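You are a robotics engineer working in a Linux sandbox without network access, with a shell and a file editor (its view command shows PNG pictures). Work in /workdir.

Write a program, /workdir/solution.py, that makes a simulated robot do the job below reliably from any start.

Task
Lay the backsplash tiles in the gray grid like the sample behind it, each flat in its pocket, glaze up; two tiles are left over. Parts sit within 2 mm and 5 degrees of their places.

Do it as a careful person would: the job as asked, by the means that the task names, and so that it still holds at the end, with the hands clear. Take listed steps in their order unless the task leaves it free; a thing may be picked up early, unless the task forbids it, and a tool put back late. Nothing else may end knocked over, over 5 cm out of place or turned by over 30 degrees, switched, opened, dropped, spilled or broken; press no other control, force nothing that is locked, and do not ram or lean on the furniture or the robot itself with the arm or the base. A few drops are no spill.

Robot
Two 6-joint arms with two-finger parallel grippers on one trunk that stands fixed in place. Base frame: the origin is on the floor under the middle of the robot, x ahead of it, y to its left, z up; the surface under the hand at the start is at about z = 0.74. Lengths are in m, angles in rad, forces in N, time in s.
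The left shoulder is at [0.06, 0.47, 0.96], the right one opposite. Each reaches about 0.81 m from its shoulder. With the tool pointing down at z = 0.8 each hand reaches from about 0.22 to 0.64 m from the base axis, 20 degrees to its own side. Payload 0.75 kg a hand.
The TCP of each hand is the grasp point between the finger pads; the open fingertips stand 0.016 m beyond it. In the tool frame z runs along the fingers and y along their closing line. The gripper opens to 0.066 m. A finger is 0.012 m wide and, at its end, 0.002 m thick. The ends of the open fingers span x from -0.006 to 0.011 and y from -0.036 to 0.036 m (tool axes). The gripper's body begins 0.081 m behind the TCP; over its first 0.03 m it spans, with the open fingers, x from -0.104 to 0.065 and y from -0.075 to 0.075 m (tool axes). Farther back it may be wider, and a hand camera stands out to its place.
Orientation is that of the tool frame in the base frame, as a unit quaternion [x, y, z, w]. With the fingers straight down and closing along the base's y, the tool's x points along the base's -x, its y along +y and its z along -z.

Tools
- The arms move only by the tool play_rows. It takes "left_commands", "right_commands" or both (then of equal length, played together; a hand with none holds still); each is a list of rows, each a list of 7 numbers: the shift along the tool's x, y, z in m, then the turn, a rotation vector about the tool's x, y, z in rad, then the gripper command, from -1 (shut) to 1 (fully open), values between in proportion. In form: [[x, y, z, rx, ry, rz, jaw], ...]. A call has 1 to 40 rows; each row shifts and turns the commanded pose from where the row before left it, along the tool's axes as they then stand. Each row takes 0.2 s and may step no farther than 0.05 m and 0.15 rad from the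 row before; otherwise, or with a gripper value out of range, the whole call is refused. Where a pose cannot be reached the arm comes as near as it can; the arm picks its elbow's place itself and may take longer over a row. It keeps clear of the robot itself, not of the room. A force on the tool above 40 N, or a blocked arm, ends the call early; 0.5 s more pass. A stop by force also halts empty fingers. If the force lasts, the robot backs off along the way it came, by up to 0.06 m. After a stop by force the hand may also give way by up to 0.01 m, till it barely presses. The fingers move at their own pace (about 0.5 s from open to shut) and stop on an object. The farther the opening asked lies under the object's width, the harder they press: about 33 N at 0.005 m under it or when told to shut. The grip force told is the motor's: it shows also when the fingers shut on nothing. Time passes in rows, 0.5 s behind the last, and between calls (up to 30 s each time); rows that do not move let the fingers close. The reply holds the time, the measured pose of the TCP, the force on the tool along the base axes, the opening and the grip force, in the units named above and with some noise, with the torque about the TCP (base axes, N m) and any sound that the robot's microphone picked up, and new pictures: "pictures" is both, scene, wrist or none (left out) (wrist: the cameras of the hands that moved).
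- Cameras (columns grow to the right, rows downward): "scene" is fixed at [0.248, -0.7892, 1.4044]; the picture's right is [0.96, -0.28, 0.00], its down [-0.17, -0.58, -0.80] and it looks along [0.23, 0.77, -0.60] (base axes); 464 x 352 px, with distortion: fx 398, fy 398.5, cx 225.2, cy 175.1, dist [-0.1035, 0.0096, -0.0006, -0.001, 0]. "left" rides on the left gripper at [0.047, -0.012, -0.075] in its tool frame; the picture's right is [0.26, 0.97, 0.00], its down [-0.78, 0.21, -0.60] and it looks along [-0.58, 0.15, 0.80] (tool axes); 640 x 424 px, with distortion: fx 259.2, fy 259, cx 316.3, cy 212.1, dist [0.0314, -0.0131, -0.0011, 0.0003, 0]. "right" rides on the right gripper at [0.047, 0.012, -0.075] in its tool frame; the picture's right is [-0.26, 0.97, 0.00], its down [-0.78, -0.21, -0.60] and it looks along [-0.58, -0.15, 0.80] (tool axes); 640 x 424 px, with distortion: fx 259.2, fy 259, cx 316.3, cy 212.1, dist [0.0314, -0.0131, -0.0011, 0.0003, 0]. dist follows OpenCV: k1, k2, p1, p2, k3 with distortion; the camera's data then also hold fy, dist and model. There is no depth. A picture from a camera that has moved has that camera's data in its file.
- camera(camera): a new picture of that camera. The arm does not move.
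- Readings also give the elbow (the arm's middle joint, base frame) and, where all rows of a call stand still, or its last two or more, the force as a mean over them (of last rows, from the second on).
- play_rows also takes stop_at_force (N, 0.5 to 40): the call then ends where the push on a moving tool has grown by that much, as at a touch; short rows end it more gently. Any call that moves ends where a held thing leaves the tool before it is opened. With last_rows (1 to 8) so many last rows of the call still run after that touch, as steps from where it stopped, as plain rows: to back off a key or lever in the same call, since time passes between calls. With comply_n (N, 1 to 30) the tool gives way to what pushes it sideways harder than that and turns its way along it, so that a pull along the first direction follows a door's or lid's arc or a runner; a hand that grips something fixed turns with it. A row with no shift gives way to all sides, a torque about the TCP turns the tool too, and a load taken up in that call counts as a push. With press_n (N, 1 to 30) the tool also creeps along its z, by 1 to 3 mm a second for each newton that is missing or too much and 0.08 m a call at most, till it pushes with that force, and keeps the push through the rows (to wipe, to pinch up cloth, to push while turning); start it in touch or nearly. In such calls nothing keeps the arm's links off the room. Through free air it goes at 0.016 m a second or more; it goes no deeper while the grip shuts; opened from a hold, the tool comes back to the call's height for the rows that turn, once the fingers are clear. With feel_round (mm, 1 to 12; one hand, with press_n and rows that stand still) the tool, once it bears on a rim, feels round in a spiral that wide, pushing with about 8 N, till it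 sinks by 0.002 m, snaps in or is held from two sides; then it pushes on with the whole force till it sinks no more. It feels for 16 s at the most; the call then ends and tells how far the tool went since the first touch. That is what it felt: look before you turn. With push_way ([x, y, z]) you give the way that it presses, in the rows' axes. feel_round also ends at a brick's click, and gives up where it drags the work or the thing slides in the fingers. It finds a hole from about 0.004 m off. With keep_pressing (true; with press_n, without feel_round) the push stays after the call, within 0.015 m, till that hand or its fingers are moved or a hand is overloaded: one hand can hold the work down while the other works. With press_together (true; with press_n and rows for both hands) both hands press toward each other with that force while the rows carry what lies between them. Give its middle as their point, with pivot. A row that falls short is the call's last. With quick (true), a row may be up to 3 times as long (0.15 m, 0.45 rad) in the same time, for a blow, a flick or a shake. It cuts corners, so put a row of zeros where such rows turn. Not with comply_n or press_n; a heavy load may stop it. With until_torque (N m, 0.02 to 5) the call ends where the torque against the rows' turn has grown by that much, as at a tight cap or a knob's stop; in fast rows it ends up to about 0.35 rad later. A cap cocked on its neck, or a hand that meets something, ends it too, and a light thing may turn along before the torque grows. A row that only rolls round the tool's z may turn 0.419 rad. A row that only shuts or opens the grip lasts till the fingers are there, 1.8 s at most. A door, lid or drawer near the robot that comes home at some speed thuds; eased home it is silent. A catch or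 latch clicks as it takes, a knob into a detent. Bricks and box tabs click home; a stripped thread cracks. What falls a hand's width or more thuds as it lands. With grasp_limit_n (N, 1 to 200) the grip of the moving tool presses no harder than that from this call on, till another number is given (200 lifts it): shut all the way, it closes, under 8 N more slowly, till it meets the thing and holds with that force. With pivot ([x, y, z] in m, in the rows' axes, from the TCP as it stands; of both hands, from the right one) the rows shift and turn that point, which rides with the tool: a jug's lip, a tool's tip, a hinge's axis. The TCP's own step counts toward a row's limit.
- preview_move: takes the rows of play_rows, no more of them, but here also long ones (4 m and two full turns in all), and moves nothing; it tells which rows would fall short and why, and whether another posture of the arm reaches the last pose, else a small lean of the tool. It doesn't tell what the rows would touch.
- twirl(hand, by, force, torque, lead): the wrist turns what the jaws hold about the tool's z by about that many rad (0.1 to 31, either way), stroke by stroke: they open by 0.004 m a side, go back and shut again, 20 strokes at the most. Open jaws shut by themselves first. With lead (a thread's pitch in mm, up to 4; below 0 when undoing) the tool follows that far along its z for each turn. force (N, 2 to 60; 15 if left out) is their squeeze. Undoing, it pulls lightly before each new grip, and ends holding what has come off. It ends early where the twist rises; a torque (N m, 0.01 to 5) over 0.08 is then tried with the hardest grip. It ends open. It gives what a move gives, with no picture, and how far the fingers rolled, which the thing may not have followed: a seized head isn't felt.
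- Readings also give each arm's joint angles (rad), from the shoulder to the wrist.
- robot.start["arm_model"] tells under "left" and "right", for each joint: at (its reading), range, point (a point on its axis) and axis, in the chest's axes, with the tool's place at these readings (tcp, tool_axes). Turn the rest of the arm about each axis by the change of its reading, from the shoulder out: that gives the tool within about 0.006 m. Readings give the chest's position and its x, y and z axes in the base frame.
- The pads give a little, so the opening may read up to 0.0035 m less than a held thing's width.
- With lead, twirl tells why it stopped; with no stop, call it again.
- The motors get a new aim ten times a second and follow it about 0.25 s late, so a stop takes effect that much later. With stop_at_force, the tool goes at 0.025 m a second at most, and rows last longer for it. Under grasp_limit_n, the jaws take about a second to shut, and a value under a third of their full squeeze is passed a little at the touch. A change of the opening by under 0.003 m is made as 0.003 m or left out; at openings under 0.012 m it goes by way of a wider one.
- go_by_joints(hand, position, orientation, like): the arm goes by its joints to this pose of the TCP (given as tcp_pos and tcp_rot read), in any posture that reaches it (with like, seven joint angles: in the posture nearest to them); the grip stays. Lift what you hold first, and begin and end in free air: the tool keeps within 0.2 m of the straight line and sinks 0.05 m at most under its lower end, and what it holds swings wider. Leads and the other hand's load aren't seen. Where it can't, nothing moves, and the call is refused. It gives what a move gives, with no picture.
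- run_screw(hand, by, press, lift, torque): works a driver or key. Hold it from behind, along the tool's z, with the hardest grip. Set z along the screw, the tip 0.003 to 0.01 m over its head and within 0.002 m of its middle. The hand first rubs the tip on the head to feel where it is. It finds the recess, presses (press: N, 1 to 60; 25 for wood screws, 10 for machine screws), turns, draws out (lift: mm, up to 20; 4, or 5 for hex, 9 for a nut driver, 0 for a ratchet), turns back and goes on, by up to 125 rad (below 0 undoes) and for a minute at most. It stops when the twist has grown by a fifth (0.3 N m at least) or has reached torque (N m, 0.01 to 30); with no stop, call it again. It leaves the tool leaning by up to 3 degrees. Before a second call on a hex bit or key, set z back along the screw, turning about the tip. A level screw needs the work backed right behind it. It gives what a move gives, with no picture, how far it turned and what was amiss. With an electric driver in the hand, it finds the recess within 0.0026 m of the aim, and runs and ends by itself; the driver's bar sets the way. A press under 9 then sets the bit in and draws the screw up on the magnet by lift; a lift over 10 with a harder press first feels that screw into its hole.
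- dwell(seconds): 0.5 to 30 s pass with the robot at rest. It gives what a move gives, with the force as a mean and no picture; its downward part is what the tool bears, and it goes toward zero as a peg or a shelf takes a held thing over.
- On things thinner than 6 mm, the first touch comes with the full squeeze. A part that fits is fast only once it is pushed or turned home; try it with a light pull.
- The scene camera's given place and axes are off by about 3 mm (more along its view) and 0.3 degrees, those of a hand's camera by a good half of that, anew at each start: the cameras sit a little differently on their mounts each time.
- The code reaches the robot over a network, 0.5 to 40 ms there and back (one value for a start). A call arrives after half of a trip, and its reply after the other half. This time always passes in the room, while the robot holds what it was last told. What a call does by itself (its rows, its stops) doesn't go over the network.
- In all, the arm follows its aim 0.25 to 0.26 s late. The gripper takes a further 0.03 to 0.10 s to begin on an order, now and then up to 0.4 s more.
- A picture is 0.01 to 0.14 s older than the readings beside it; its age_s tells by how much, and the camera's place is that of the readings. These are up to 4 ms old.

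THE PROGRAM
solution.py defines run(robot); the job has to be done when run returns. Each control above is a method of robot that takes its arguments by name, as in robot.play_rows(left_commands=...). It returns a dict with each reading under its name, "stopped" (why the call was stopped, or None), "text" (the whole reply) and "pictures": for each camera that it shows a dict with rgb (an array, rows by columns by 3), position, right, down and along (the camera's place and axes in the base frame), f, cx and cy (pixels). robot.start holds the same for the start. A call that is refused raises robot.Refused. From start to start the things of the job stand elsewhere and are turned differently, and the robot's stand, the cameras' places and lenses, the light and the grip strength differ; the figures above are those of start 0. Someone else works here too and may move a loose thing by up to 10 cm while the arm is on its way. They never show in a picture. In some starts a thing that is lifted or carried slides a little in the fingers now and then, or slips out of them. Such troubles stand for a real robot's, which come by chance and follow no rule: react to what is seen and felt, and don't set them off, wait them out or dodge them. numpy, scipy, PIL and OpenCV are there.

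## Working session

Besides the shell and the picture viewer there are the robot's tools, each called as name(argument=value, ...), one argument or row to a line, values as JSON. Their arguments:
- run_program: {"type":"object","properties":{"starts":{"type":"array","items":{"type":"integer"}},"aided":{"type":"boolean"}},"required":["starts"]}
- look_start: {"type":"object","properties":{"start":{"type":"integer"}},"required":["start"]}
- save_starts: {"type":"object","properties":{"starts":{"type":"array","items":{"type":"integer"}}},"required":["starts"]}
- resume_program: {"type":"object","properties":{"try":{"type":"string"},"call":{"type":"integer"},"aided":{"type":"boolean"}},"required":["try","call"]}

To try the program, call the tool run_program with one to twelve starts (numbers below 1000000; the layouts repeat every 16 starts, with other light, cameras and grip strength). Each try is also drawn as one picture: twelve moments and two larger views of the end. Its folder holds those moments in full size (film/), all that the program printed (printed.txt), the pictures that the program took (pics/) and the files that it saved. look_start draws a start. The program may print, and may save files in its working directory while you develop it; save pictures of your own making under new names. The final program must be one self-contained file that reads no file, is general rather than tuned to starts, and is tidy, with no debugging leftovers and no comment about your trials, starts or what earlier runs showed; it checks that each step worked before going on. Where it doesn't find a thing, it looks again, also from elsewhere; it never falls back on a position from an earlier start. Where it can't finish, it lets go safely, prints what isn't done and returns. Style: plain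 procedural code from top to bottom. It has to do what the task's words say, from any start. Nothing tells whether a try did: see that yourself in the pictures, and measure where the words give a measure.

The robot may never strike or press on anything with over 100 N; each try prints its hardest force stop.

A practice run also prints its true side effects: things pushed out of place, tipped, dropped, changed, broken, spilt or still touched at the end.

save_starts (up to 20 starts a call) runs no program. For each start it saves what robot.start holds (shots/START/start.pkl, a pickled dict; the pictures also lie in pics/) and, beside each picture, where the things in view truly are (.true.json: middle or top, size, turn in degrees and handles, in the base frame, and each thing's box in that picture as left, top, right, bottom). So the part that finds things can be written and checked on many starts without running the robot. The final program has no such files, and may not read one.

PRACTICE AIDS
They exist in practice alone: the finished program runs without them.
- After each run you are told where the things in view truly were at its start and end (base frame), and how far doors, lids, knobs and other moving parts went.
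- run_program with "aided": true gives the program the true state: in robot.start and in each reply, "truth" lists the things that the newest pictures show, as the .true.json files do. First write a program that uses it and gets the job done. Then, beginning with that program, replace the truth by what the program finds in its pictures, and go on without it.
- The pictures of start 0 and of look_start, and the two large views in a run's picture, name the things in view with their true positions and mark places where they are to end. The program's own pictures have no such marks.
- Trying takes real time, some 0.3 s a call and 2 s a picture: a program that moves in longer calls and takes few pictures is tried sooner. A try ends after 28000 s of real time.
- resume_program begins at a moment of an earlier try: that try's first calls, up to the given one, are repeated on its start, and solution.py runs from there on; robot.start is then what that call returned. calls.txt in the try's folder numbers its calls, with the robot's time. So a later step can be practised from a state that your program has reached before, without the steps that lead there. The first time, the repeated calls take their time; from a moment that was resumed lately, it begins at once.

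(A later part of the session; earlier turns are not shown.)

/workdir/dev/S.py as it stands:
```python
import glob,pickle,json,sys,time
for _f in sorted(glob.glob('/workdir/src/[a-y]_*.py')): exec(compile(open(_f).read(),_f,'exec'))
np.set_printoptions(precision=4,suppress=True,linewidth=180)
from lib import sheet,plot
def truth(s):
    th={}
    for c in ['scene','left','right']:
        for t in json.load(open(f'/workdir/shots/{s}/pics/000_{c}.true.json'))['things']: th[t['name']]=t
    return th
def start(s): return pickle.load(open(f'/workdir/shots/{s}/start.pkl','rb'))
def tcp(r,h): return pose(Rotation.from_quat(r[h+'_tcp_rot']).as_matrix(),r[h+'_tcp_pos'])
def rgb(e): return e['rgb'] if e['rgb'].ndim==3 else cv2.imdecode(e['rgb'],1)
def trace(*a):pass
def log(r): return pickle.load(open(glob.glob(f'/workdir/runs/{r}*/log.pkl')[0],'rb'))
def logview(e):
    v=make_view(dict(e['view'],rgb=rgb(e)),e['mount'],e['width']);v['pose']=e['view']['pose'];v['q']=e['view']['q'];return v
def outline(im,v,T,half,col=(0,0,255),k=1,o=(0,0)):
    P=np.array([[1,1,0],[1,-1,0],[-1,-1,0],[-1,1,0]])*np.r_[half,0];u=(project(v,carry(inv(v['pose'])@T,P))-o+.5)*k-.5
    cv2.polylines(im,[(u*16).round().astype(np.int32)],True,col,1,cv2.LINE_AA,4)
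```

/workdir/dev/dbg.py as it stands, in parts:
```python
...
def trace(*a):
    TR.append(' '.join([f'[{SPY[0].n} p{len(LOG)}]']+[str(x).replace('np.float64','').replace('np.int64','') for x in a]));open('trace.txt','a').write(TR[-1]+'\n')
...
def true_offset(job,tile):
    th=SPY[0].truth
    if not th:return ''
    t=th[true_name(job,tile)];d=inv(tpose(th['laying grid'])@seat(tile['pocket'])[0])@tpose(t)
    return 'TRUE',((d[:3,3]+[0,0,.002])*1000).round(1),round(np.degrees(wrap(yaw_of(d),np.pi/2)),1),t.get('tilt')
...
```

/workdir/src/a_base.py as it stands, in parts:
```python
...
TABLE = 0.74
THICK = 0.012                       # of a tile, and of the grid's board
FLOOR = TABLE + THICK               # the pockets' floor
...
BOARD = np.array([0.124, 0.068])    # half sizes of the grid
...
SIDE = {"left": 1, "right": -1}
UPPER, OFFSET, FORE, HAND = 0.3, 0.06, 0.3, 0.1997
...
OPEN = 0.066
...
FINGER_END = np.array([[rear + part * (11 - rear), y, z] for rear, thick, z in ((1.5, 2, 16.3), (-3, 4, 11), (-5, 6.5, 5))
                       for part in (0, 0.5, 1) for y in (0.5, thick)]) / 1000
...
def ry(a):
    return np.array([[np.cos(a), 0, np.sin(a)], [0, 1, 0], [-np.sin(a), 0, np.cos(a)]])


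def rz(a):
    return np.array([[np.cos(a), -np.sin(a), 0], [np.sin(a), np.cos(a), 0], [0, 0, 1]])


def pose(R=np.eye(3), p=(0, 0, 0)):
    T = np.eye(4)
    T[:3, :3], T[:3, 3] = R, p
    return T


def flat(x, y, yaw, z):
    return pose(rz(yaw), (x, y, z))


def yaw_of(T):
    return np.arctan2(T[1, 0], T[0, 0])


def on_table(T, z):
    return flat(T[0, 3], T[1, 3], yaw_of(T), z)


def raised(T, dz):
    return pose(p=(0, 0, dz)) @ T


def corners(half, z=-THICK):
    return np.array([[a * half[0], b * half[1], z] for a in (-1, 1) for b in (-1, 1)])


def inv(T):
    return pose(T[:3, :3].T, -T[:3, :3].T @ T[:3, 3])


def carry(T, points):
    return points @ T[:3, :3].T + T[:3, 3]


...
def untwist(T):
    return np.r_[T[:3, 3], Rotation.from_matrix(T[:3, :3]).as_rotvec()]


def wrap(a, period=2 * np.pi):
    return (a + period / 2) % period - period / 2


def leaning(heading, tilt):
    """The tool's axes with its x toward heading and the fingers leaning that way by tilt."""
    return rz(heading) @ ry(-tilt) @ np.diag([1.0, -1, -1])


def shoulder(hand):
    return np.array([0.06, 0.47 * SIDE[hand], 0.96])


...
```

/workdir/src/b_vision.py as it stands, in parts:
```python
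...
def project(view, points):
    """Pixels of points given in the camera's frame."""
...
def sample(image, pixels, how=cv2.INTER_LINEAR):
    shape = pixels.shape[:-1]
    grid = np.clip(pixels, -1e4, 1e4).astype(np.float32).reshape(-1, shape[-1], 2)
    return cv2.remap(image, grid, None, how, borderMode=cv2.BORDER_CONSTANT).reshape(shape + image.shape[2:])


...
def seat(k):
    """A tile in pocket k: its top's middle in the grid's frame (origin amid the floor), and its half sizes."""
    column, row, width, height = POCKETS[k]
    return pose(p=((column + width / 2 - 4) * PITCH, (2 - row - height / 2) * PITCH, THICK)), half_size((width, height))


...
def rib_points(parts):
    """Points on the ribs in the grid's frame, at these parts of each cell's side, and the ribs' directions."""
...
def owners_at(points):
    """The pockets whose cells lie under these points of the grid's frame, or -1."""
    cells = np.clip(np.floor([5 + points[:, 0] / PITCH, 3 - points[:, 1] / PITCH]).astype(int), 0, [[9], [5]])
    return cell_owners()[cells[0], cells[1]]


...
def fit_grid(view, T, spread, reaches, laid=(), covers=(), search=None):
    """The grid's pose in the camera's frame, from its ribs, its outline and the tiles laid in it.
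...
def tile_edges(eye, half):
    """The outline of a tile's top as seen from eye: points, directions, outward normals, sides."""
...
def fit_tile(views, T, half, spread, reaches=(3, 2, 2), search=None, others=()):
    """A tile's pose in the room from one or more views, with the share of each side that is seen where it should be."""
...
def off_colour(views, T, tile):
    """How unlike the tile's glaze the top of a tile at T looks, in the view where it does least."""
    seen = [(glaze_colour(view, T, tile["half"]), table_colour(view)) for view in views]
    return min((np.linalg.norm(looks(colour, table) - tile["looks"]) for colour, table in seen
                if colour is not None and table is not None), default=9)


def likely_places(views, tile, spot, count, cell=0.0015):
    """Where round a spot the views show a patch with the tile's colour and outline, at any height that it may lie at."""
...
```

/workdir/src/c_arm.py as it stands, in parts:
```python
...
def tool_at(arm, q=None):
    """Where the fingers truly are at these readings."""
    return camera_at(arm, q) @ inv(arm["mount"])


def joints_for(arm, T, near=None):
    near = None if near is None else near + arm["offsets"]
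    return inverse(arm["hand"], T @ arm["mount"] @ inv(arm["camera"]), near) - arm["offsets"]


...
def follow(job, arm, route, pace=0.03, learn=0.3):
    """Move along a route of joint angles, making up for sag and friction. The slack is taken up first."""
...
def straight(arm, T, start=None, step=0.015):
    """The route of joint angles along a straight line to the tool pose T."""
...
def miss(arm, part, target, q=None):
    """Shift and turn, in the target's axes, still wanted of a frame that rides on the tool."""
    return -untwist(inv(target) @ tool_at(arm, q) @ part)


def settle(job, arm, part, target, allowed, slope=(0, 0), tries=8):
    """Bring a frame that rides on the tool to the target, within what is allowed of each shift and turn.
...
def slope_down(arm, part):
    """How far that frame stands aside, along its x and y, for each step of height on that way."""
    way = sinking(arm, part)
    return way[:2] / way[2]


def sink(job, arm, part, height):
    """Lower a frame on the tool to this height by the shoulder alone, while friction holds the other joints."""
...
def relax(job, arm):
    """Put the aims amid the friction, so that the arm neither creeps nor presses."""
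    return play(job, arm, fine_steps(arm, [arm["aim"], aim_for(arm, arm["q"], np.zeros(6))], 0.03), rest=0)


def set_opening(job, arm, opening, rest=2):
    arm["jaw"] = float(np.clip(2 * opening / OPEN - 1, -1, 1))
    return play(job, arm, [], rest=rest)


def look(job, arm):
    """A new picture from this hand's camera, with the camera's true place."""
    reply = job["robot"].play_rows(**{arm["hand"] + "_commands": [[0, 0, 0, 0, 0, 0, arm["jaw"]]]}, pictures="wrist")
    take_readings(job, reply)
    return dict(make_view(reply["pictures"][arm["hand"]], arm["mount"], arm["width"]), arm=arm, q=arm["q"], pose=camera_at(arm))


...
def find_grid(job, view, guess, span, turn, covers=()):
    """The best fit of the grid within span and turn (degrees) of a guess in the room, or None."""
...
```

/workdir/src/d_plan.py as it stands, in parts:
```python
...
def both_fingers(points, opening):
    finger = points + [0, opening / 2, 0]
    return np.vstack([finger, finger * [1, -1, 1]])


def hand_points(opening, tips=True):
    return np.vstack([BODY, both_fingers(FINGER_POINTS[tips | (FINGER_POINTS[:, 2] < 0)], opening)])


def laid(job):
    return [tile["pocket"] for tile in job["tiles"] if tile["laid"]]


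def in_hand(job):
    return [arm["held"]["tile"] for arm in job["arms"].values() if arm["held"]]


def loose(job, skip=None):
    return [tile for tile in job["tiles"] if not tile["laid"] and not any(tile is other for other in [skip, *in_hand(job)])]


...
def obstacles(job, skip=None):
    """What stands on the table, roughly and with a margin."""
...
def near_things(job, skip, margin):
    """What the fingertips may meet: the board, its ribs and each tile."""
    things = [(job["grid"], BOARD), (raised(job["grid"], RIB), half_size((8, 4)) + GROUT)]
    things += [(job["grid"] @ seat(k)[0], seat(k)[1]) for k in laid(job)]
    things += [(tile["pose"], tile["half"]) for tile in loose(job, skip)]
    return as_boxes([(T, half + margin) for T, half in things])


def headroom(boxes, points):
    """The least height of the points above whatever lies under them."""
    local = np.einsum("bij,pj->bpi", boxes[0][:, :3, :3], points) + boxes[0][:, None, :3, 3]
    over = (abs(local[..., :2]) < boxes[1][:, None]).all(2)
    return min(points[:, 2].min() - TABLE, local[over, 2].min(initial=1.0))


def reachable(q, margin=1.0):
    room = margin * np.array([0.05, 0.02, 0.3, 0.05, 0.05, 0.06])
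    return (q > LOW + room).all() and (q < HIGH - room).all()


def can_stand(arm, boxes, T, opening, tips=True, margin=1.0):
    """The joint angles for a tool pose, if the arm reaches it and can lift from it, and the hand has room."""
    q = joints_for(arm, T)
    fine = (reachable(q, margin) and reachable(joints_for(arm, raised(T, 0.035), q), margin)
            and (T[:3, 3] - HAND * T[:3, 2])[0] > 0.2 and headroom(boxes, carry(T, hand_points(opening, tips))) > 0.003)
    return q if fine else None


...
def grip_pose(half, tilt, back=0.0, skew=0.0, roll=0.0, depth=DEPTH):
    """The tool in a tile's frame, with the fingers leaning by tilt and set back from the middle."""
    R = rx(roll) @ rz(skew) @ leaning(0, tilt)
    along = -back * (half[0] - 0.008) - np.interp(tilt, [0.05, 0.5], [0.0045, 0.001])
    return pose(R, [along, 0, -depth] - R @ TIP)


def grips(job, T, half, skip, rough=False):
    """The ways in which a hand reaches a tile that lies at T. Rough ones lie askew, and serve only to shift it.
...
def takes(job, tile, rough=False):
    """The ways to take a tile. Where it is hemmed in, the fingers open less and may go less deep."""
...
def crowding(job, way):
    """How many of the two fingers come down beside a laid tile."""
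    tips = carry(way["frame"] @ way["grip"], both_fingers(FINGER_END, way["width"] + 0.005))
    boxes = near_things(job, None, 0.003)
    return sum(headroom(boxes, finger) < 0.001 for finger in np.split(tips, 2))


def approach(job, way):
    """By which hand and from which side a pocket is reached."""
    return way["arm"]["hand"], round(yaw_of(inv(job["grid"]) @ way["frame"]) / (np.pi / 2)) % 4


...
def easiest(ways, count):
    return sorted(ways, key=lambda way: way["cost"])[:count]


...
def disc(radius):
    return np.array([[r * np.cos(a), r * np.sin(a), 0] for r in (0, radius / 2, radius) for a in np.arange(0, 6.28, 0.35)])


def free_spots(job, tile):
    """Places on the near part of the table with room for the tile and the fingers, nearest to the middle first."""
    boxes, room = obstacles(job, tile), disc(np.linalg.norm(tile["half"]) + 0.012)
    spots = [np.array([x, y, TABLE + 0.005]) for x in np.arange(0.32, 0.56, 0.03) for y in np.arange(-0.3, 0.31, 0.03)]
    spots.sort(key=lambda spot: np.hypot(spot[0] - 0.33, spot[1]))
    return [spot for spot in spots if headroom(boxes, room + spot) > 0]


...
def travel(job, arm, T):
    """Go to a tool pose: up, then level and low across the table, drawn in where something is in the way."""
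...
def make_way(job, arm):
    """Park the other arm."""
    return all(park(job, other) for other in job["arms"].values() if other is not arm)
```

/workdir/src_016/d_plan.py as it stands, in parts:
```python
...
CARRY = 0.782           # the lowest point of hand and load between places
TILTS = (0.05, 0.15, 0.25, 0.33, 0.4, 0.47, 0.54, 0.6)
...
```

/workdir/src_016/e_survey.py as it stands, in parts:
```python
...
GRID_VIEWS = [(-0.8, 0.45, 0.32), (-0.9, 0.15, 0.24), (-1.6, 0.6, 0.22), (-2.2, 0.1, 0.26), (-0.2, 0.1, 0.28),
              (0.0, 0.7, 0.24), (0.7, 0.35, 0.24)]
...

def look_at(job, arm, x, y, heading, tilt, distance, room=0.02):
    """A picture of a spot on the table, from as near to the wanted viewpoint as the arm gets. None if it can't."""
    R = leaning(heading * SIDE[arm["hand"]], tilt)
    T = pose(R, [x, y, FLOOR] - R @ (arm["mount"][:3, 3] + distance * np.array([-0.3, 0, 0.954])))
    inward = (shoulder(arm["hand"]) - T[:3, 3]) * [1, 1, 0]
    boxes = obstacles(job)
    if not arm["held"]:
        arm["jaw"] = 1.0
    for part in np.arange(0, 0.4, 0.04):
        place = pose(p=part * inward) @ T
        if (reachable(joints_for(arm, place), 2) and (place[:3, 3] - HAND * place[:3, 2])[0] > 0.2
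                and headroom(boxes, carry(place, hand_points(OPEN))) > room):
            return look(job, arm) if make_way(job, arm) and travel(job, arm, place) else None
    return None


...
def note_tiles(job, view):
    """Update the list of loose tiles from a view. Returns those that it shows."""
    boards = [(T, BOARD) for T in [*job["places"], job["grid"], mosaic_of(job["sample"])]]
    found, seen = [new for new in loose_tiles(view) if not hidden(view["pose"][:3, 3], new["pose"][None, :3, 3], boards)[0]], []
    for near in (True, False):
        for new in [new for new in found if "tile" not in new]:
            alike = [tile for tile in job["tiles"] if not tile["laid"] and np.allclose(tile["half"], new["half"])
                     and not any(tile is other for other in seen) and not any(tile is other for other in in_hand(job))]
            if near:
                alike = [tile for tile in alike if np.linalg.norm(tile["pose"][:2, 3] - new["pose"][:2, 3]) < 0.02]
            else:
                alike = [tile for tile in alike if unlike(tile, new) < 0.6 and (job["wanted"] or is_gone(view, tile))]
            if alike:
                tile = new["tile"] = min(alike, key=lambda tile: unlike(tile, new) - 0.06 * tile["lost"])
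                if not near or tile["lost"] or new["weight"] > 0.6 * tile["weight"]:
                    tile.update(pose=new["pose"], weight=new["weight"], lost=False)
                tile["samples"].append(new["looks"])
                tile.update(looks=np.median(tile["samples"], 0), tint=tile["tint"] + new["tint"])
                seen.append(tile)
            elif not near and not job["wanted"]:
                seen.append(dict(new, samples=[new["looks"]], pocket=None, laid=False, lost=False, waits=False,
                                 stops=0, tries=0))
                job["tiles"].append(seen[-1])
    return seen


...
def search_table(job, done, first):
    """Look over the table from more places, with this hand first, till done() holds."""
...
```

```bash
cd /workdir; python - <<'EOF'
def sub(path, old, new, count=1):
    s=open(path).read(); assert s.count(old)>=1,(path,old); assert count!=1 or s.count(old)==1,(path,old,s.count(old)); open(path,'w').write(s.replace(old,new))
sub('src/e_survey.py','''def look_at(job, arm, x, y, heading, tilt, distance, room=0.02):
    """A picture of a spot on the table, from as near to the wanted viewpoint as the arm gets. None if it can't."""
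    R = leaning(heading * SIDE[arm["hand"]], tilt)
    T = pose(R, [x, y, FLOOR] - R @ (arm["mount"][:3, 3] + distance * np.array([-0.3, 0, 0.954])))
    inward = (shoulder(arm["hand"]) - T[:3, 3]) * [1, 1, 0]
    boxes = obstacles(job)
    if not arm["held"]:
        arm["jaw"] = 1.0
    for part in np.arange(0, 0.4, 0.04):
        place = pose(p=part * inward) @ T
        if (reachable(joints_for(arm, place), 2) and (place[:3, 3] - HAND * place[:3, 2])[0] > 0.2
                and headroom(boxes, carry(place, hand_points(OPEN))) > room):
            return look(job, arm) if make_way(job, arm) and travel(job, arm, place) else None
    return None
''','''def viewpoint(arm, x, y, heading, tilt, distance):
    """The tool pose from which the camera sees a spot on the table between the fingers."""
    R = leaning(heading * SIDE[arm["hand"]], tilt)
    return pose(R, [x, y, FLOOR] - R @ (arm["mount"][:3, 3] + distance * np.array([-0.3, 0, 0.954])))


def can_look(arm, boxes, T, room=0.02):
    return (reachable(joints_for(arm, T), 2) and (T[:3, 3] - HAND * T[:3, 2])[0] > 0.2
            and headroom(boxes, carry(T, hand_points(OPEN))) > room)


def look_from(job, arm, T):
    if not arm["held"]:
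        arm["jaw"] = 1.0
    return look(job, arm) if make_way(job, arm) and travel(job, arm, T) else None


def look_at(job, arm, x, y, heading, tilt, distance, room=0.02):
    """A picture of a spot on the table, from as near to the wanted viewpoint as the arm gets. None if it can't."""
    T, boxes = viewpoint(arm, x, y, heading, tilt, distance), obstacles(job)
    inward = (shoulder(arm["hand"]) - T[:3, 3]) * [1, 1, 0]
    for part in np.arange(0, 0.4, 0.04):
        if can_look(arm, boxes, pose(p=part * inward) @ T, room):
            return look_from(job, arm, pose(p=part * inward) @ T)
    return None
''')
sub('src/e_survey.py','''            alike = [tile for tile in job["tiles"] if not tile["laid"] and np.allclose(tile["half"], new["half"])
                     and not any(tile is other for other in seen) and not any(tile is other for other in in_hand(job))]
''','''            alike = [tile for tile in loose(job) if np.allclose(tile["half"], new["half"]) and not any(tile is other for other in seen)]
''')
sub('src/e_survey.py','''                if not near or tile["lost"] or new["weight"] > 0.6 * tile["weight"]:
                    tile.update(pose=new["pose"], weight=new["weight"], lost=False)
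''','''                if not near or tile["lost"] or new["weight"] > 0.6 * tile["weight"] and not tile["astray"]:
                    tile.update(pose=new["pose"], weight=new["weight"], lost=False, astray=False)
''')
sub('src/e_survey.py','''                seen.append(dict(new, samples=[new["looks"]], pocket=None, laid=False, lost=False, waits=False,
                                 stops=0, tries=0))
''','''                seen.append(dict(new, samples=[new["looks"]], pocket=None, laid=False, checked=False, lost=False, astray=False,
                                 waits=False, stops=0, tries=0, failed=[]))
''')
EOF
cat > src/f_work.py <<'EOF'


# ---------------------------------------------------------------- taking a tile
def nearest_frame(T, half, wanted):
    """The frame of a tile at T that is turned most like the wanted one."""
    period = np.pi / 2 if np.isclose(half[0], half[1]) else np.pi
    return T @ pose(rz(period * np.round(wrap(yaw_of(wanted) - yaw_of(T)) / period)))


def well_seen(fit):
    return fit["share"] > 0.6 and fit["sides"][::2].max() > 0.3 and fit["sides"][1::2].max() > 0.2


def vantage(job, way, skip):
    """A tool pose above a grip, from where the camera sees the tile well and from another side than at the grip."""
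    arm, frame, boxes = way["arm"], way["frame"], obstacles(job, skip)
    outline = carry(frame, tile_edges(np.ones(3), way["half"] + 0.004)[0])

    def slant(T):
        eye = (T @ arm["mount"])[:3, 3] - frame[:3, 3]
        return eye[:2] / eye[2]

    def worth(T):
        q = joints_for(arm, T)
        sight = sample(arm["lens"]["free"], project(arm["lens"], carry(inv(T @ arm["mount"]), outline))) > 5
        fine = reachable(q) and abs(q - way["q"]).max() < 1 and headroom(boxes, carry(T, hand_points(OPEN))) > 0.01
        return 5 * fine + 2 * min(sight.mean(), 0.8) + min(0.45, np.linalg.norm(slant(T) - slant(raised(frame, 0.012) @ way["grip"])))

    return max((pose(p=rz(yaw_of(frame)) @ [ahead, aside, 0.04]) @ frame @ way["grip"]
                for ahead in (0, -0.025, 0.03, 0.055) for aside in (0, -0.045, 0.045)), key=worth)


def sight_tile(job, tile, way):
    """Look at a loose tile from two places, ending right above the grip. Returns its frame, or None."""
    arm, half, was = way["arm"], way["half"], tile["pose"]
    lean = [0.02 if tile["astray"] else 0.005] * 2
    first = look_from(job, arm, vantage(job, way, tile))
    if first is None:
        return None
    seen = any(tile is other for other in note_tiles(job, first))
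    frame = nearest_frame(tile["pose"] @ inv(was) @ way["frame"], half, way["frame"])
    fit = fit_tile([first], frame, half, [0.002, 0.002, 0.002, *lean, 0.02] if tile["astray"] else [0.005, 0.005, 0.002, *lean, 0.05],
                   search=8 if seen else 12 if tile["astray"] else 24)
    trace("first", seen, round(fit["share"], 2), fit["sides"], untwist(inv(way["frame"]) @ fit["pose"]) * 1000)  #dbg
    moved = untwist(inv(way["frame"]) @ fit["pose"])
    tile["lost"] = not seen and not well_seen(fit)
    if not well_seen(fit) or np.linalg.norm(moved[:2]) > 0.015 or abs(moved[5]) > 0.15:
        return None
    above = raised(fit["pose"], way["frame"][2, 3] - fit["pose"][2, 3] + 0.014) @ way["grip"]
    room = headroom(near_things(job, tile, 0.004), carry(above, both_fingers(FINGER_END, OPEN)))
    if not follow(job, arm, straight(arm, raised(above, max(0, 0.008 - room)))):
        return None
    fit = fit_tile([first, look(job, arm)], fit["pose"], half, [0.002, 0.002, 0.003, *lean, 0.02], search=12)
    trace("second", round(fit["share"], 2), fit["sides"], untwist(inv(way["frame"]) @ fit["pose"]) * 1000)  #dbg
    return fit["pose"] if well_seen(fit) else None


def take(job, tile, way):
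    """Close the fingers on a loose tile. Returns whether they hold it."""
    arm, part, frame = way["arm"], inv(way["grip"]), sight_tile(job, tile, way)
    if frame is None:
        return False
    set_opening(job, arm, way["width"] + way["gap"], rest=2 if way["hemmed"] else 0)
    height, slope = 0.006 if way["hemmed"] else 0.0015, slope_down(arm, part)
    above = frame @ pose(p=(*(0.4 * height * slope), height))
    if not (follow(job, arm, straight(arm, raised(above, 0.0015) @ way["grip"]))
            and settle(job, arm, part, above, np.array([0.0015, min(0.001, way["gap"] / 6), 0.0015, 0.015, 0.03, 0.02]), slope)):
        return False
    sink(job, arm, part, frame[2, 3])
    trace("down", way["gap"], miss(arm, inv(way["grip"]), frame) * 1000)  #dbg
    if miss(arm, part, frame)[2] < -0.0025:
        return False
    relax(job, arm)
    set_opening(job, arm, 0, rest=4)
    trace("shut", arm["width"], arm["squeeze"], miss(arm, inv(way["grip"]), frame) * 1000)  #dbg
    grasp = squared(inv(tool_at(arm)) @ frame)
    arm["held"] = dict(tile=tile, half=way["half"], grasp=grasp, part=grasp)
    arm["load"] = 2200 * THICK * 4 * way["half"].prod()
    return gripped(arm)


def squared(part):
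    """A held tile's frame in the tool's as the pads leave it: amid the fingers and square to them."""
    turn = np.arctan2(part[2, 0], part[0, 0])
    return pose(ry(-turn) @ np.diag([1.0, -1, -1]), part[:3, 3] * [1, 0, 1])


def gripped(arm):
    return abs(arm["width"] + 0.0012 - 2 * arm["held"]["half"][1]) < 0.003


def let_go(job, arm, gap):
    """Open the fingers this much wider than the tile, and note it as lying right under where it was held."""
    held = arm["held"]
    upright = pose(rz(np.pi / 2 * (held["half"][0] < held["half"][1])))
    held["tile"].update(pose=on_table(tool_at(arm) @ held["part"] @ upright, FLOOR), weight=0, astray=False)
    relax(job, arm)
    arm["held"], arm["load"] = None, 0.0
    set_opening(job, arm, 2 * held["half"][1] + gap, rest=3)


def see_held(arm, view):
    """Measure anew how the tile sits in the fingers: first as it was taken, then as if it had slid."""
    held, tool = arm["held"], tool_at(arm, view["q"])
    for x, z, pitch, search in ((0.0015, 0.0008, 0.01, 8), (0.005, 0.003, 0.15, 36)):
        fit = fit_tile([view], tool @ held["grasp"], held["half"], [x, 0.0003, z, 0.005, pitch, 0.005], search=search)
        trace("held", round(fit["share"], 2), fit["sides"], untwist(inv(tool @ held["grasp"]) @ fit["pose"]) * 1000)  #dbg
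        if fit["share"] > 0.7 and fit["sides"][::2].max() > 0.5:
            held["part"] = inv(tool) @ fit["pose"]
            if search > 8:
                held["grasp"] = squared(held["part"])
            return True
    return False


def set_down(job, arm, frame):
    """Put the held tile on the table at this place. Returns whether it lies there."""
    held = arm["held"]
    if not (travel(job, arm, raised(frame, CARRY - TABLE) @ inv(held["part"])) and gripped(arm)):
        return False
    see_held(arm, look(job, arm))
    follow(job, arm, straight(arm, raised(frame, 0.006) @ inv(held["part"])))
    sink(job, arm, held["part"], FLOOR)
    trace("set down", miss(arm, held["part"], frame) * 1000)  #dbg
    if miss(arm, held["part"], frame)[2] < -0.007 or not gripped(arm):
        return False
    let_go(job, arm, 0.014)
    held["tile"]["stops"] += 1
    return True


def empty_hand(job, arm):
    """After a step has failed: put down what the hand still holds, or note that it has lost it."""
    held = arm["held"]
    if not held:
        return
    places = [flat(x, y, yaw, FLOOR) for x, y, _ in free_spots(job, held["tile"]) for yaw in np.arange(0, 6.28, np.pi / 6)]
    boxes, tried = obstacles(job), []
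    for frame in places:
        if not gripped(arm) or len(tried) > 3:
            break
        q = can_stand(arm, boxes, frame @ inv(held["part"]), OPEN, tips=False, margin=2)
        if q is not None and all(np.linalg.norm(frame[:2, 3] - spot) > 0.08 for spot in tried):
            tried.append(frame[:2, 3])
            if set_down(job, arm, frame):
                return
    let_go(job, arm, 0.002)
    held["tile"]["lost"] = True
    follow(job, arm, straight(arm, raised(tool_at(arm), 0.012)), learn=0)


def shift_tile(job, tile):
    """Take a tile that no straight grip reaches in a skew one. Draw it nearer, barely lifted, if it lies on the table."""
    for way in easiest(takes(job, tile, rough=True), 1):
        trace("shift", way["arm"]["hand"], way["cost"], way["gap"])  #dbg
        arm, boxes = way["arm"], obstacles(job, tile)
        inward = (shoulder(arm["hand"]) - tile["pose"][:3, 3]) * [1, 1, 0]
        shifts = [rz(turn) @ inward * length / np.linalg.norm(inward) for length in (0.07, 0.04) for turn in (0, 0.4, -0.4, 0.8, -0.8)]
        ring = tile["pose"][:3, 3] + disc(np.linalg.norm(tile["half"])) - [0, 0, 0.005]
        shift = next((shift for shift in shifts if headroom(boxes, ring + shift) > 0), shifts[5])
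        take(job, tile, way)
        if arm["held"] and not tile["astray"]:
            end = pose(p=shift) @ tool_at(arm)
            route = straight(arm, raised(tool_at(arm), 0.004))
            route += straight(arm, raised(end, 0.004), route[-1], 0.008)
            follow(job, arm, route + straight(arm, end, route[-1]), 0.012)
            trace("dragged", arm["width"], shift)  #dbg
            let_go(job, arm, 0.02)
            tile["lost"] = True
        empty_hand(job, arm)


# ---------------------------------------------------------------- laying a tile
def see_grid(job, view, covers=(), guess=None):
    """Measure the grid anew in a near view: about the guess, about its last place, then farther round.

    Returns its pose, or None."""
    eye = inv(view["pose"])
    covers = [(eye @ T, half) for T, half in covers] + [(eye @ tile["pose"], tile["half"]) for tile in loose(job) if tile["astray"]]
    covers += [(eye @ job["grid"] @ seat(tile["pocket"])[0], seat(tile["pocket"])[1]) for tile in job["tiles"] if tile["laid"] and not tile["checked"]]
    filled = [tile["pocket"] for tile in job["tiles"] if tile["laid"] and tile["checked"]]
    for start, shift, turn, search in [(guess, 0.0015, 0.004, 12), (job["grid"], 0.004, 0.012, 26), (None, 0.002, 0.006, 14)]:
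        if search == 14:
            found = find_grid(job, view, job["grid"], 0.13, 48, covers)
            trace("grid searched", found and (found["count"], round(found["share"], 2)))  #dbg
            start = found and on_table(view["pose"] @ found["pose"], FLOOR)
        if start is None:
            continue
        fit = fit_grid(view, eye @ start, [shift, shift, shift * 0.6, 0.003, 0.003, turn], (2, 1.5, 1.5), filled, covers, search)
        trace("grid", search, fit["count"], round(fit["share"], 2), round(fit["least"], 2), untwist(inv(start) @ view["pose"] @ fit["pose"]) * 1000)  #dbg
        if fit["count"] >= 40 and fit["least"] > 0.62:
            job["grid"] = on_table(view["pose"] @ fit["pose"], FLOOR)
            return view["pose"] @ fit["pose"]
    return None


def seek_grid(job, arm):
    """Look for the grid from farther off."""
    for spec in GRID_VIEWS:
        view = look_at(job, arm, *job["grid"][:2, 3], *spec)
        if view is not None:
            covers = [(inv(arm["mount"]) @ arm["held"]["part"], arm["held"]["half"])] if arm["held"] else []
            fit = find_grid(job, view, job["grid"], 0.16, 180, covers)
            if fit:
                job["grid"] = on_table(view["pose"] @ fit["pose"], FLOOR)
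                return True
    return False


def sight_pocket(job, arm, guess=None):
    """Look at the held tile and at the grid under it. Returns the grid's pose, or None."""
    view = look(job, arm)
    if not (gripped(arm) and see_held(arm, view)):
        return None
    return see_grid(job, view, [(tool_at(arm, view["q"]) @ arm["held"]["part"], arm["held"]["half"])], guess)


def hover(job, arm, in_grid):
    """Carry the held tile till it is seen to hang over its pocket. Returns the grid's pose, or None."""
    for _ in range(3):
        tool = job["grid"] @ in_grid @ inv(arm["held"]["part"])
        if can_stand(arm, obstacles(job), tool, 2 * arm["held"]["half"][1], tips=False, margin=0.3) is None:
            return None
        if not travel(job, arm, raised(tool, 0.022)):
            return None
        grid = sight_pocket(job, arm)
        if grid is None and not (gripped(arm) and seek_grid(job, arm)):
            return None
        if grid is not None and np.linalg.norm(miss(arm, arm["held"]["part"], grid @ in_grid)[:2]) < 0.012:
            return grid
    return None


def offside(arm, frame):
    """How far the held tile's lower corners stand beside those of this frame, and its middle above it."""
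    points = corners(arm["held"]["half"])
    off = carry(inv(frame) @ tool_at(arm) @ arm["held"]["part"], points) - points
    return abs(off[:, :2]).max(), off[:, 2].mean()


def lower(job, arm, in_grid, rest):
    """Line the held tile up with its pocket by sight and lower it between the ribs, to this height above the floor.

    Returns whether it is where it drops into place when let go."""
    under, allowed = pose(p=(0, 0, -THICK)), np.array([0.00035, 0.00035, 0.0012, 0.015, 0.02, 0.0004 / arm["held"]["half"].max()])
    grid, high = hover(job, arm, in_grid), True
    for attempt in range(6):
        if grid is None or not gripped(arm):
            return False
        part, target = arm["held"]["part"] @ under, grid @ in_grid @ under
        slope = slope_down(arm, part)
        above = pose(p=(*(0.0028 * slope), 0.0075))
        if high:
            follow(job, arm, straight(arm, raised(target, 0.016) @ inv(part)))
            settle(job, arm, part, raised(target, 0.016), np.array([0.0008, 0.0008, 0.002, 0.03, 0.03, 0.015]), tries=5)
        follow(job, arm, straight(arm, target @ above @ inv(part)), learn=0)
        settle(job, arm, part, target @ above, 2.5 * allowed, slope, 3)
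        grid = sight_pocket(job, arm, grid) if gripped(arm) else None
        if grid is None:
            return False
        part, target = arm["held"]["part"] @ under, grid @ in_grid @ under
        high = offside(arm, grid @ in_grid)[1] > THICK - 0.0015
        if high or not settle(job, arm, part, target @ above, allowed, slope, 10) and attempt < 2:
            trace("again", high, miss(arm, part, target) * 1000)  #dbg
            continue
        trace("over", attempt, rest, miss(arm, part, target) * 1000, slope, arm["q"], true_offset(job, arm["held"]["tile"]))  #dbg
        sink(job, arm, part, target[2, 3] + rest)
        if 0.003 < offside(arm, grid @ in_grid)[1] < 0.0038:
            sink(job, arm, part, target[2, 3] + 0.001)
        aside, height = offside(arm, grid @ in_grid)
        trace("landed" if height < 0.003 and aside < 0.0018 else "blocked", miss(arm, part, target) * 1000, round(aside * 1000, 1), true_offset(job, arm["held"]["tile"]))  #dbg
        if height < 0.003 and aside < 0.0018:
            return gripped(arm)
        grid = sight_pocket(job, arm, grid)
        if grid is not None:
            aside, height = offside(arm, grid @ in_grid)
            trace("seen", round(aside * 1000, 1), round(height * 1000, 1), true_offset(job, arm["held"]["tile"]))  #dbg
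            if height < 0.0062 and aside < 0.0009 + 0.00015 * attempt:
                return True
    return False


def lay(job, tile, way):
    """Put the held tile into its pocket and let go. It and its neighbours then have to be checked."""
    arm, crowded, side = way["arm"], crowding(job, way), approach(job, way)
    tile["failed"].append(side)
    if not lower(job, arm, inv(job["grid"]) @ way["frame"], 0.0018 if crowded else 0.001):
        return
    let_go(job, arm, 0.0016 if crowded else 0.005)
    trace("released", crowded, arm["width"], true_offset(job, tile))  #dbg
    tile.update(laid=True, checked=False)
    follow(job, arm, straight(arm, raised(tool_at(arm), 0.012)), learn=0)


# ---------------------------------------------------------------- checking, and finding what has gone astray
def near_views(job, spot, distance, count):
    """Pictures of a spot from different sides. Over the grid, their places are measured by it."""
    boxes, ways, slants, views = obstacles(job), [], [], []
    for arm in job["arms"].values():
        for heading in np.arange(-2.4, 1.3, 0.3):
            for tilt in np.arange(0, 0.95, 0.1):
                T = viewpoint(arm, *spot[:2], heading, tilt, distance)
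                if can_look(arm, boxes, T, 0.012):
                    eye = (T @ arm["mount"])[:3, 3] - [*spot[:2], FLOOR]
                    ways.append((arm, T, joints_for(arm, T), eye[:2] / eye[2]))

    def worth(way):
        arm, _, q, slant = way
        apart = min([0.55] + [np.linalg.norm(slant - other) for other in slants])
        return apart - 0.5 * abs(np.linalg.norm(slant) - 0.3) - 0.1 * abs(q - arm["q"]).max()

    by_grid = (abs(carry(inv(job["grid"]), spot))[:2] < BOARD + 0.03).all()
    while ways and len(views) < count and len(slants) < count + 2:
        arm, T, _, slant = max(ways, key=worth)
        slants.append(slant)
        view = look_from(job, arm, T)
        grid = view and (see_grid(job, view) if by_grid else job["grid"])
        trace("near", arm["hand"], slant, grid is not None)  #dbg
        if grid is not None:
            views.append(dict(view, pose=inv(grid) @ view["pose"]))
    return [dict(view, pose=job["grid"] @ view["pose"]) for view in views]


def is_seated(job, views, tile):
    """Whether the views show the tile flat in its pocket, glaze up."""
    middle, half = seat(tile["pocket"])
    T = job["grid"] @ middle
    others = [(job["grid"] @ seat(k)[0], seat(k)[1] - 0.002) for k in laid(job) if k != tile["pocket"]]
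    home = fit_tile(views, T, half, [0.0003, 0.0003, 0.0003, 0.003, 0.003, 0.006], (2, 1.5, 1.5), others=others)
    free = fit_tile(views, raised(T, 0.001), half, [0.002, 0.002, 0.0015, 0.08, 0.08, 0.04], search=12, others=others)
    colour = off_colour(views, T, dict(tile, half=half))
    trace("seat", tile["pocket"], len(views), round(home["share"], 2), home["sides"], round(free["share"], 2), free["sides"], untwist(inv(T) @ free["pose"]) * 1000, round(colour, 2), true_offset(job, tile))  #dbg
    return len(views) > 1 and home["sides"].min() > 0.3 and home["share"] > max(0.62, free["share"] - 0.3) and colour < 0.6


def check(job, tile):
    """Look at a laid tile, and at the other unchecked ones that show beside it. If it isn't seated it counts as lost."""
    middle, half = seat(tile["pocket"])
    views = near_views(job, (job["grid"] @ middle)[:3, 3], 0.15, 2)
    for other in job["tiles"]:
        if other["laid"] and not other["checked"] and views:
            other["checked"] = is_seated(job, views, other)
    if not tile["checked"]:
        tile.update(laid=False, lost=True, pose=job["grid"] @ middle @ pose(rz(np.pi / 2 * (half[0] < half[1]))))


def find_stray(job, views, tile):
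    """The pose of a tile that lies in any way near its noted place: on the grid, on other tiles, or against them."""
    known = [(job["grid"] @ seat(k)[0])[:3, 3] for k in laid(job)] + [other["pose"][:3, 3] for other in loose(job, tile) if not other["lost"]]
    found = []
    for T in likely_places(views, tile, tile["pose"][:3, 3], 12):
        fit = fit_tile(views, T, tile["half"], [0.003, 0.003, 0.004, 0.2, 0.2, 0.08], (6, 5, 4, 3, 2, 2, 2))
        middle = fit["pose"][:3, 3]
        lowest = FLOOR + 0.008 if (abs(carry(inv(job["grid"]), middle))[:2] < BOARD).all() else FLOOR - 0.004
        colour = off_colour(views, fit["pose"], tile)
        trace("stray?", round(fit["share"], 2), fit["sides"], round(colour, 2), untwist(inv(job["grid"]) @ fit["pose"]) * 1000)  #dbg
        if (fit["share"] > 0.6 and fit["sides"].min() > 0.2 and colour < 0.6 and middle[2] > lowest
                and all(np.linalg.norm(middle - other) > 0.008 for other in known)):
            found.append((fit["share"] - 0.4 * colour, fit["pose"]))
    return max(found, key=lambda entry: entry[0])[1] if found else None


def find_near(job, tile, spot):
    """Look for a lost tile round a spot. Returns whether it is found."""
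    views = near_views(job, spot, 0.19, 3)
    for view in views:
        note_tiles(job, view)
    if tile["lost"] and len(views) > 1:
        if is_seated(job, views, tile):
            tile.update(lost=False, astray=False, laid=True, checked=True)
            return True
        T = find_stray(job, views, dict(tile, pose=pose(p=spot)))
        trace("stray", T is not None and untwist(inv(job["grid"]) @ T) * 1000, true_pose(job, tile))  #dbg
        if T is not None:
            tile.update(pose=T, lost=False, astray=True)
    return not tile["lost"]


def find_again(job, tile):
    """Look for a tile that is not where it was: round that place first, then all over the table and the grid."""
    hand = "left" if tile["pose"][1, 3] > 0 else "right"
    return (find_near(job, tile, tile["pose"][:3, 3]) or search_table(job, lambda: not tile["lost"], hand)
            or any(find_near(job, tile, carry(job["grid"], np.array([x, 0, 0]))) for x in (-0.06, 0.06)))


# ---------------------------------------------------------------- drawing the grid within reach
def hardest_pocket(job, shift):
    """The cost of the best grip at the worst empty pocket, were the grid shifted so."""
    moved = dict(job, grid=pose(p=shift) @ job["grid"])
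    return max(min((way["cost"] for way in grips(moved, moved["grid"] @ seat(k)[0], seat(k)[1], None)), default=9)
               for k in range(len(POCKETS)) if k not in laid(job))


def wanted_shift(job):
    """The least shift of the grid, over free table, that brings its empty pockets within reach. None if none helps."""
    boxes = [part[:-4] for part in obstacles(job)]
    outline = carry(job["grid"], tile_edges(np.ones(3), BOARD + 0.008)[0]) - [0, 0, 0.005]
    best = hardest_pocket(job, np.zeros(3)) - 0.3, None
    for length in (0.02, 0.032, 0.042, 0.07, 0.1):
        if best[0] < (1.7 if length < 0.05 else 8):
            break
        for bearing in np.radians([180, 158, 202, 135, 225]):
            shift = length * np.array([np.cos(bearing), np.sin(bearing), 0])
            cost = hardest_pocket(job, shift) + 0.6 * (headroom(boxes, outline + shift) < 0)
            best = (cost, shift) if cost < best[0] else best
    return best[1]


def pull_grid(job, shift):
    """Pinch a rib between empty pockets and slide the grid by this shift."""
    boxes, ways, toward = obstacles(job), [], shift / np.linalg.norm(shift)
    around = np.array([[x, y, 0] for x in (-0.016, 0.014) for y in (-0.013, 0.013)])
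    for point, along in zip(*rib_points([0.5])):
        for turn in (0, np.pi):
            rib = pose(rz(np.arctan2(along[1], along[0]) + turn), point)
            lever = job["grid"][:3, :3] @ point
            if np.isin(owners_at(carry(rib, around)), laid(job)).any():
                continue
            for arm in job["arms"].values():
                for tilt in TILTS[:6]:
                    grip = grip_pose(np.zeros(2), tilt, depth=0)
                    if all(can_stand(arm, boxes, pose(p=part * shift) @ job["grid"] @ rib @ grip, 0.016, False, 2) is not None for part in (0, 1)):
                        ways.append((3 * abs(np.cross(lever, toward)[2]) - lever @ toward + 0.05 * tilt, arm, rib, grip))
    if not ways:
        return
    _, arm, rib, grip = min(ways, key=lambda way: way[0])
    set_opening(job, arm, 0.016, rest=0)
    if not (make_way(job, arm) and travel(job, arm, raised(job["grid"] @ rib, 0.03) @ grip)):
        return
    grid = see_grid(job, look(job, arm))
    if grid is None or np.linalg.norm(miss(arm, inv(grip), grid @ rib)[:2]) > 0.012:
        seek_grid(job, arm)
        return
    follow(job, arm, straight(arm, raised(grid @ rib, 0.006) @ grip))
    settle(job, arm, inv(grip), raised(grid @ rib, 0.005), np.array([0.002, 0.001, 0.002, 0.03, 0.03, 0.03]))
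    sink(job, arm, inv(grip), (grid @ rib)[2, 3] - 0.0005)
    relax(job, arm)
    set_opening(job, arm, 0, rest=4)
    trace("pinched", arm["width"], miss(arm, inv(grip), grid @ rib) * 1000, shift)  #dbg
    follow(job, arm, straight(arm, pose(p=shift) @ tool_at(arm), step=0.006), 0.006, learn=0)
    trace("pulled", arm["width"], miss(arm, inv(grip), pose(p=shift) @ grid @ rib) * 1000)  #dbg
    relax(job, arm)
    set_opening(job, arm, 0.012, rest=4)
    job["grid"] = pose(p=shift) @ job["grid"]
    seek_grid(job, arm)
    trace("now", untwist(inv(pose(p=shift) @ grid) @ job["grid"]) * 1000)  #dbg
EOF
cat dev/t16.py | head -40; cat dev/fake.py | head -60
```

```text
from S import *
D={(e['run'][9:],e['i']):e for e in pickle.load(open('/tmp/held.pkl','rb'))}
ims=[]
for key in eval(sys.argv[1]):
    e=D[(str(key[0]),key[1])];v=logview(e);h=e['held'];tool=v['pose']@inv(e['mount']);T0=tool@h['grasp']
    c=project(v,(inv(v['pose'])@T0)[None,:3,3])[0];r=int(max(h['half'])*3300+8);k=440/(2*r)
    o=(c-r).astype(int);im=rgb(e)[max(o[1],0):o[1]+2*r,o[0]:o[0]+2*r,::-1];o[1]=max(o[1],0)
    im=cv2.resize((255*(im/255)**0.8).astype(np.uint8),None,fx=k,fy=k,interpolation=cv2.INTER_CUBIC);im=np.ascontiguousarray(np.pad(im,((0,450-im.shape[0]),(0,450-im.shape[1]),(0,0))))
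    P=tile_edges((inv(T0)@v['pose'])[:3,3],h['half'])[0];u=(project(v,carry(inv(v['pose'])@T0,P))-o+.5)*k-.5
    for p in u:cv2.circle(im,tuple((p*16).astype(int).tolist()),20,(0,0,255),-1,cv2.LINE_AA,4)
    cv2.putText(im,str(key),(3,440),0,.5,(0,255,255));ims.append(im)
cv2.imwrite('m.png',sheet(ims,3))
from S import *
NAMES=['large cream','short brown','square teal','short black','square white','short white','square black','short teal','small yellow','long brown','small teal','small cream']
SAMP={0:(0.667,-0.072,-88),1:(0.716,-0.008,-126),2:(0.694,-0.153,-86),3:(0.688,-0.094,-88),4:(0.737,-0.111,-82),5:(0.679,-0.059,-99),6:(0.659,-0.08,-97),7:(0.751,-0.067,-121),8:(0.763,-0.101,-81),9:(0.687,-0.078,-83),10:(0.725,-0.041,-83),11:(0.689,-0.02,-111),12:(0.721,-0.105,-105),13:(0.693,0.012,-96),14:(0.788,-0.031,-65),15:(0.705,-0.078,-69)}
def fakejob(s):
    st=start(s);th=truth(s);g=th['laying grid']
    job=dict(arms={h:new_arm(st,h) for h in SIDE},grid=flat(*g['centre'][:2],np.radians(g['yaw']),FLOOR),sample=flat(*SAMP[s][:2],np.radians(SAMP[s][2]),TABLE),tiles=[])
    for n,t in th.items():
        if n.endswith(' tile'):
            job['tiles'].append(dict(name=n[:-5],pose=flat(*t['centre'][:2],np.radians(t['yaw']),FLOOR),half=np.array(t['size'][:2])/2,laid=False,lost=False,waits=False,tries=0,stops=0,pocket=NAMES.index(n[:-5]) if n[:-5] in NAMES else None))
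    take_readings(job,st)
    return job
```

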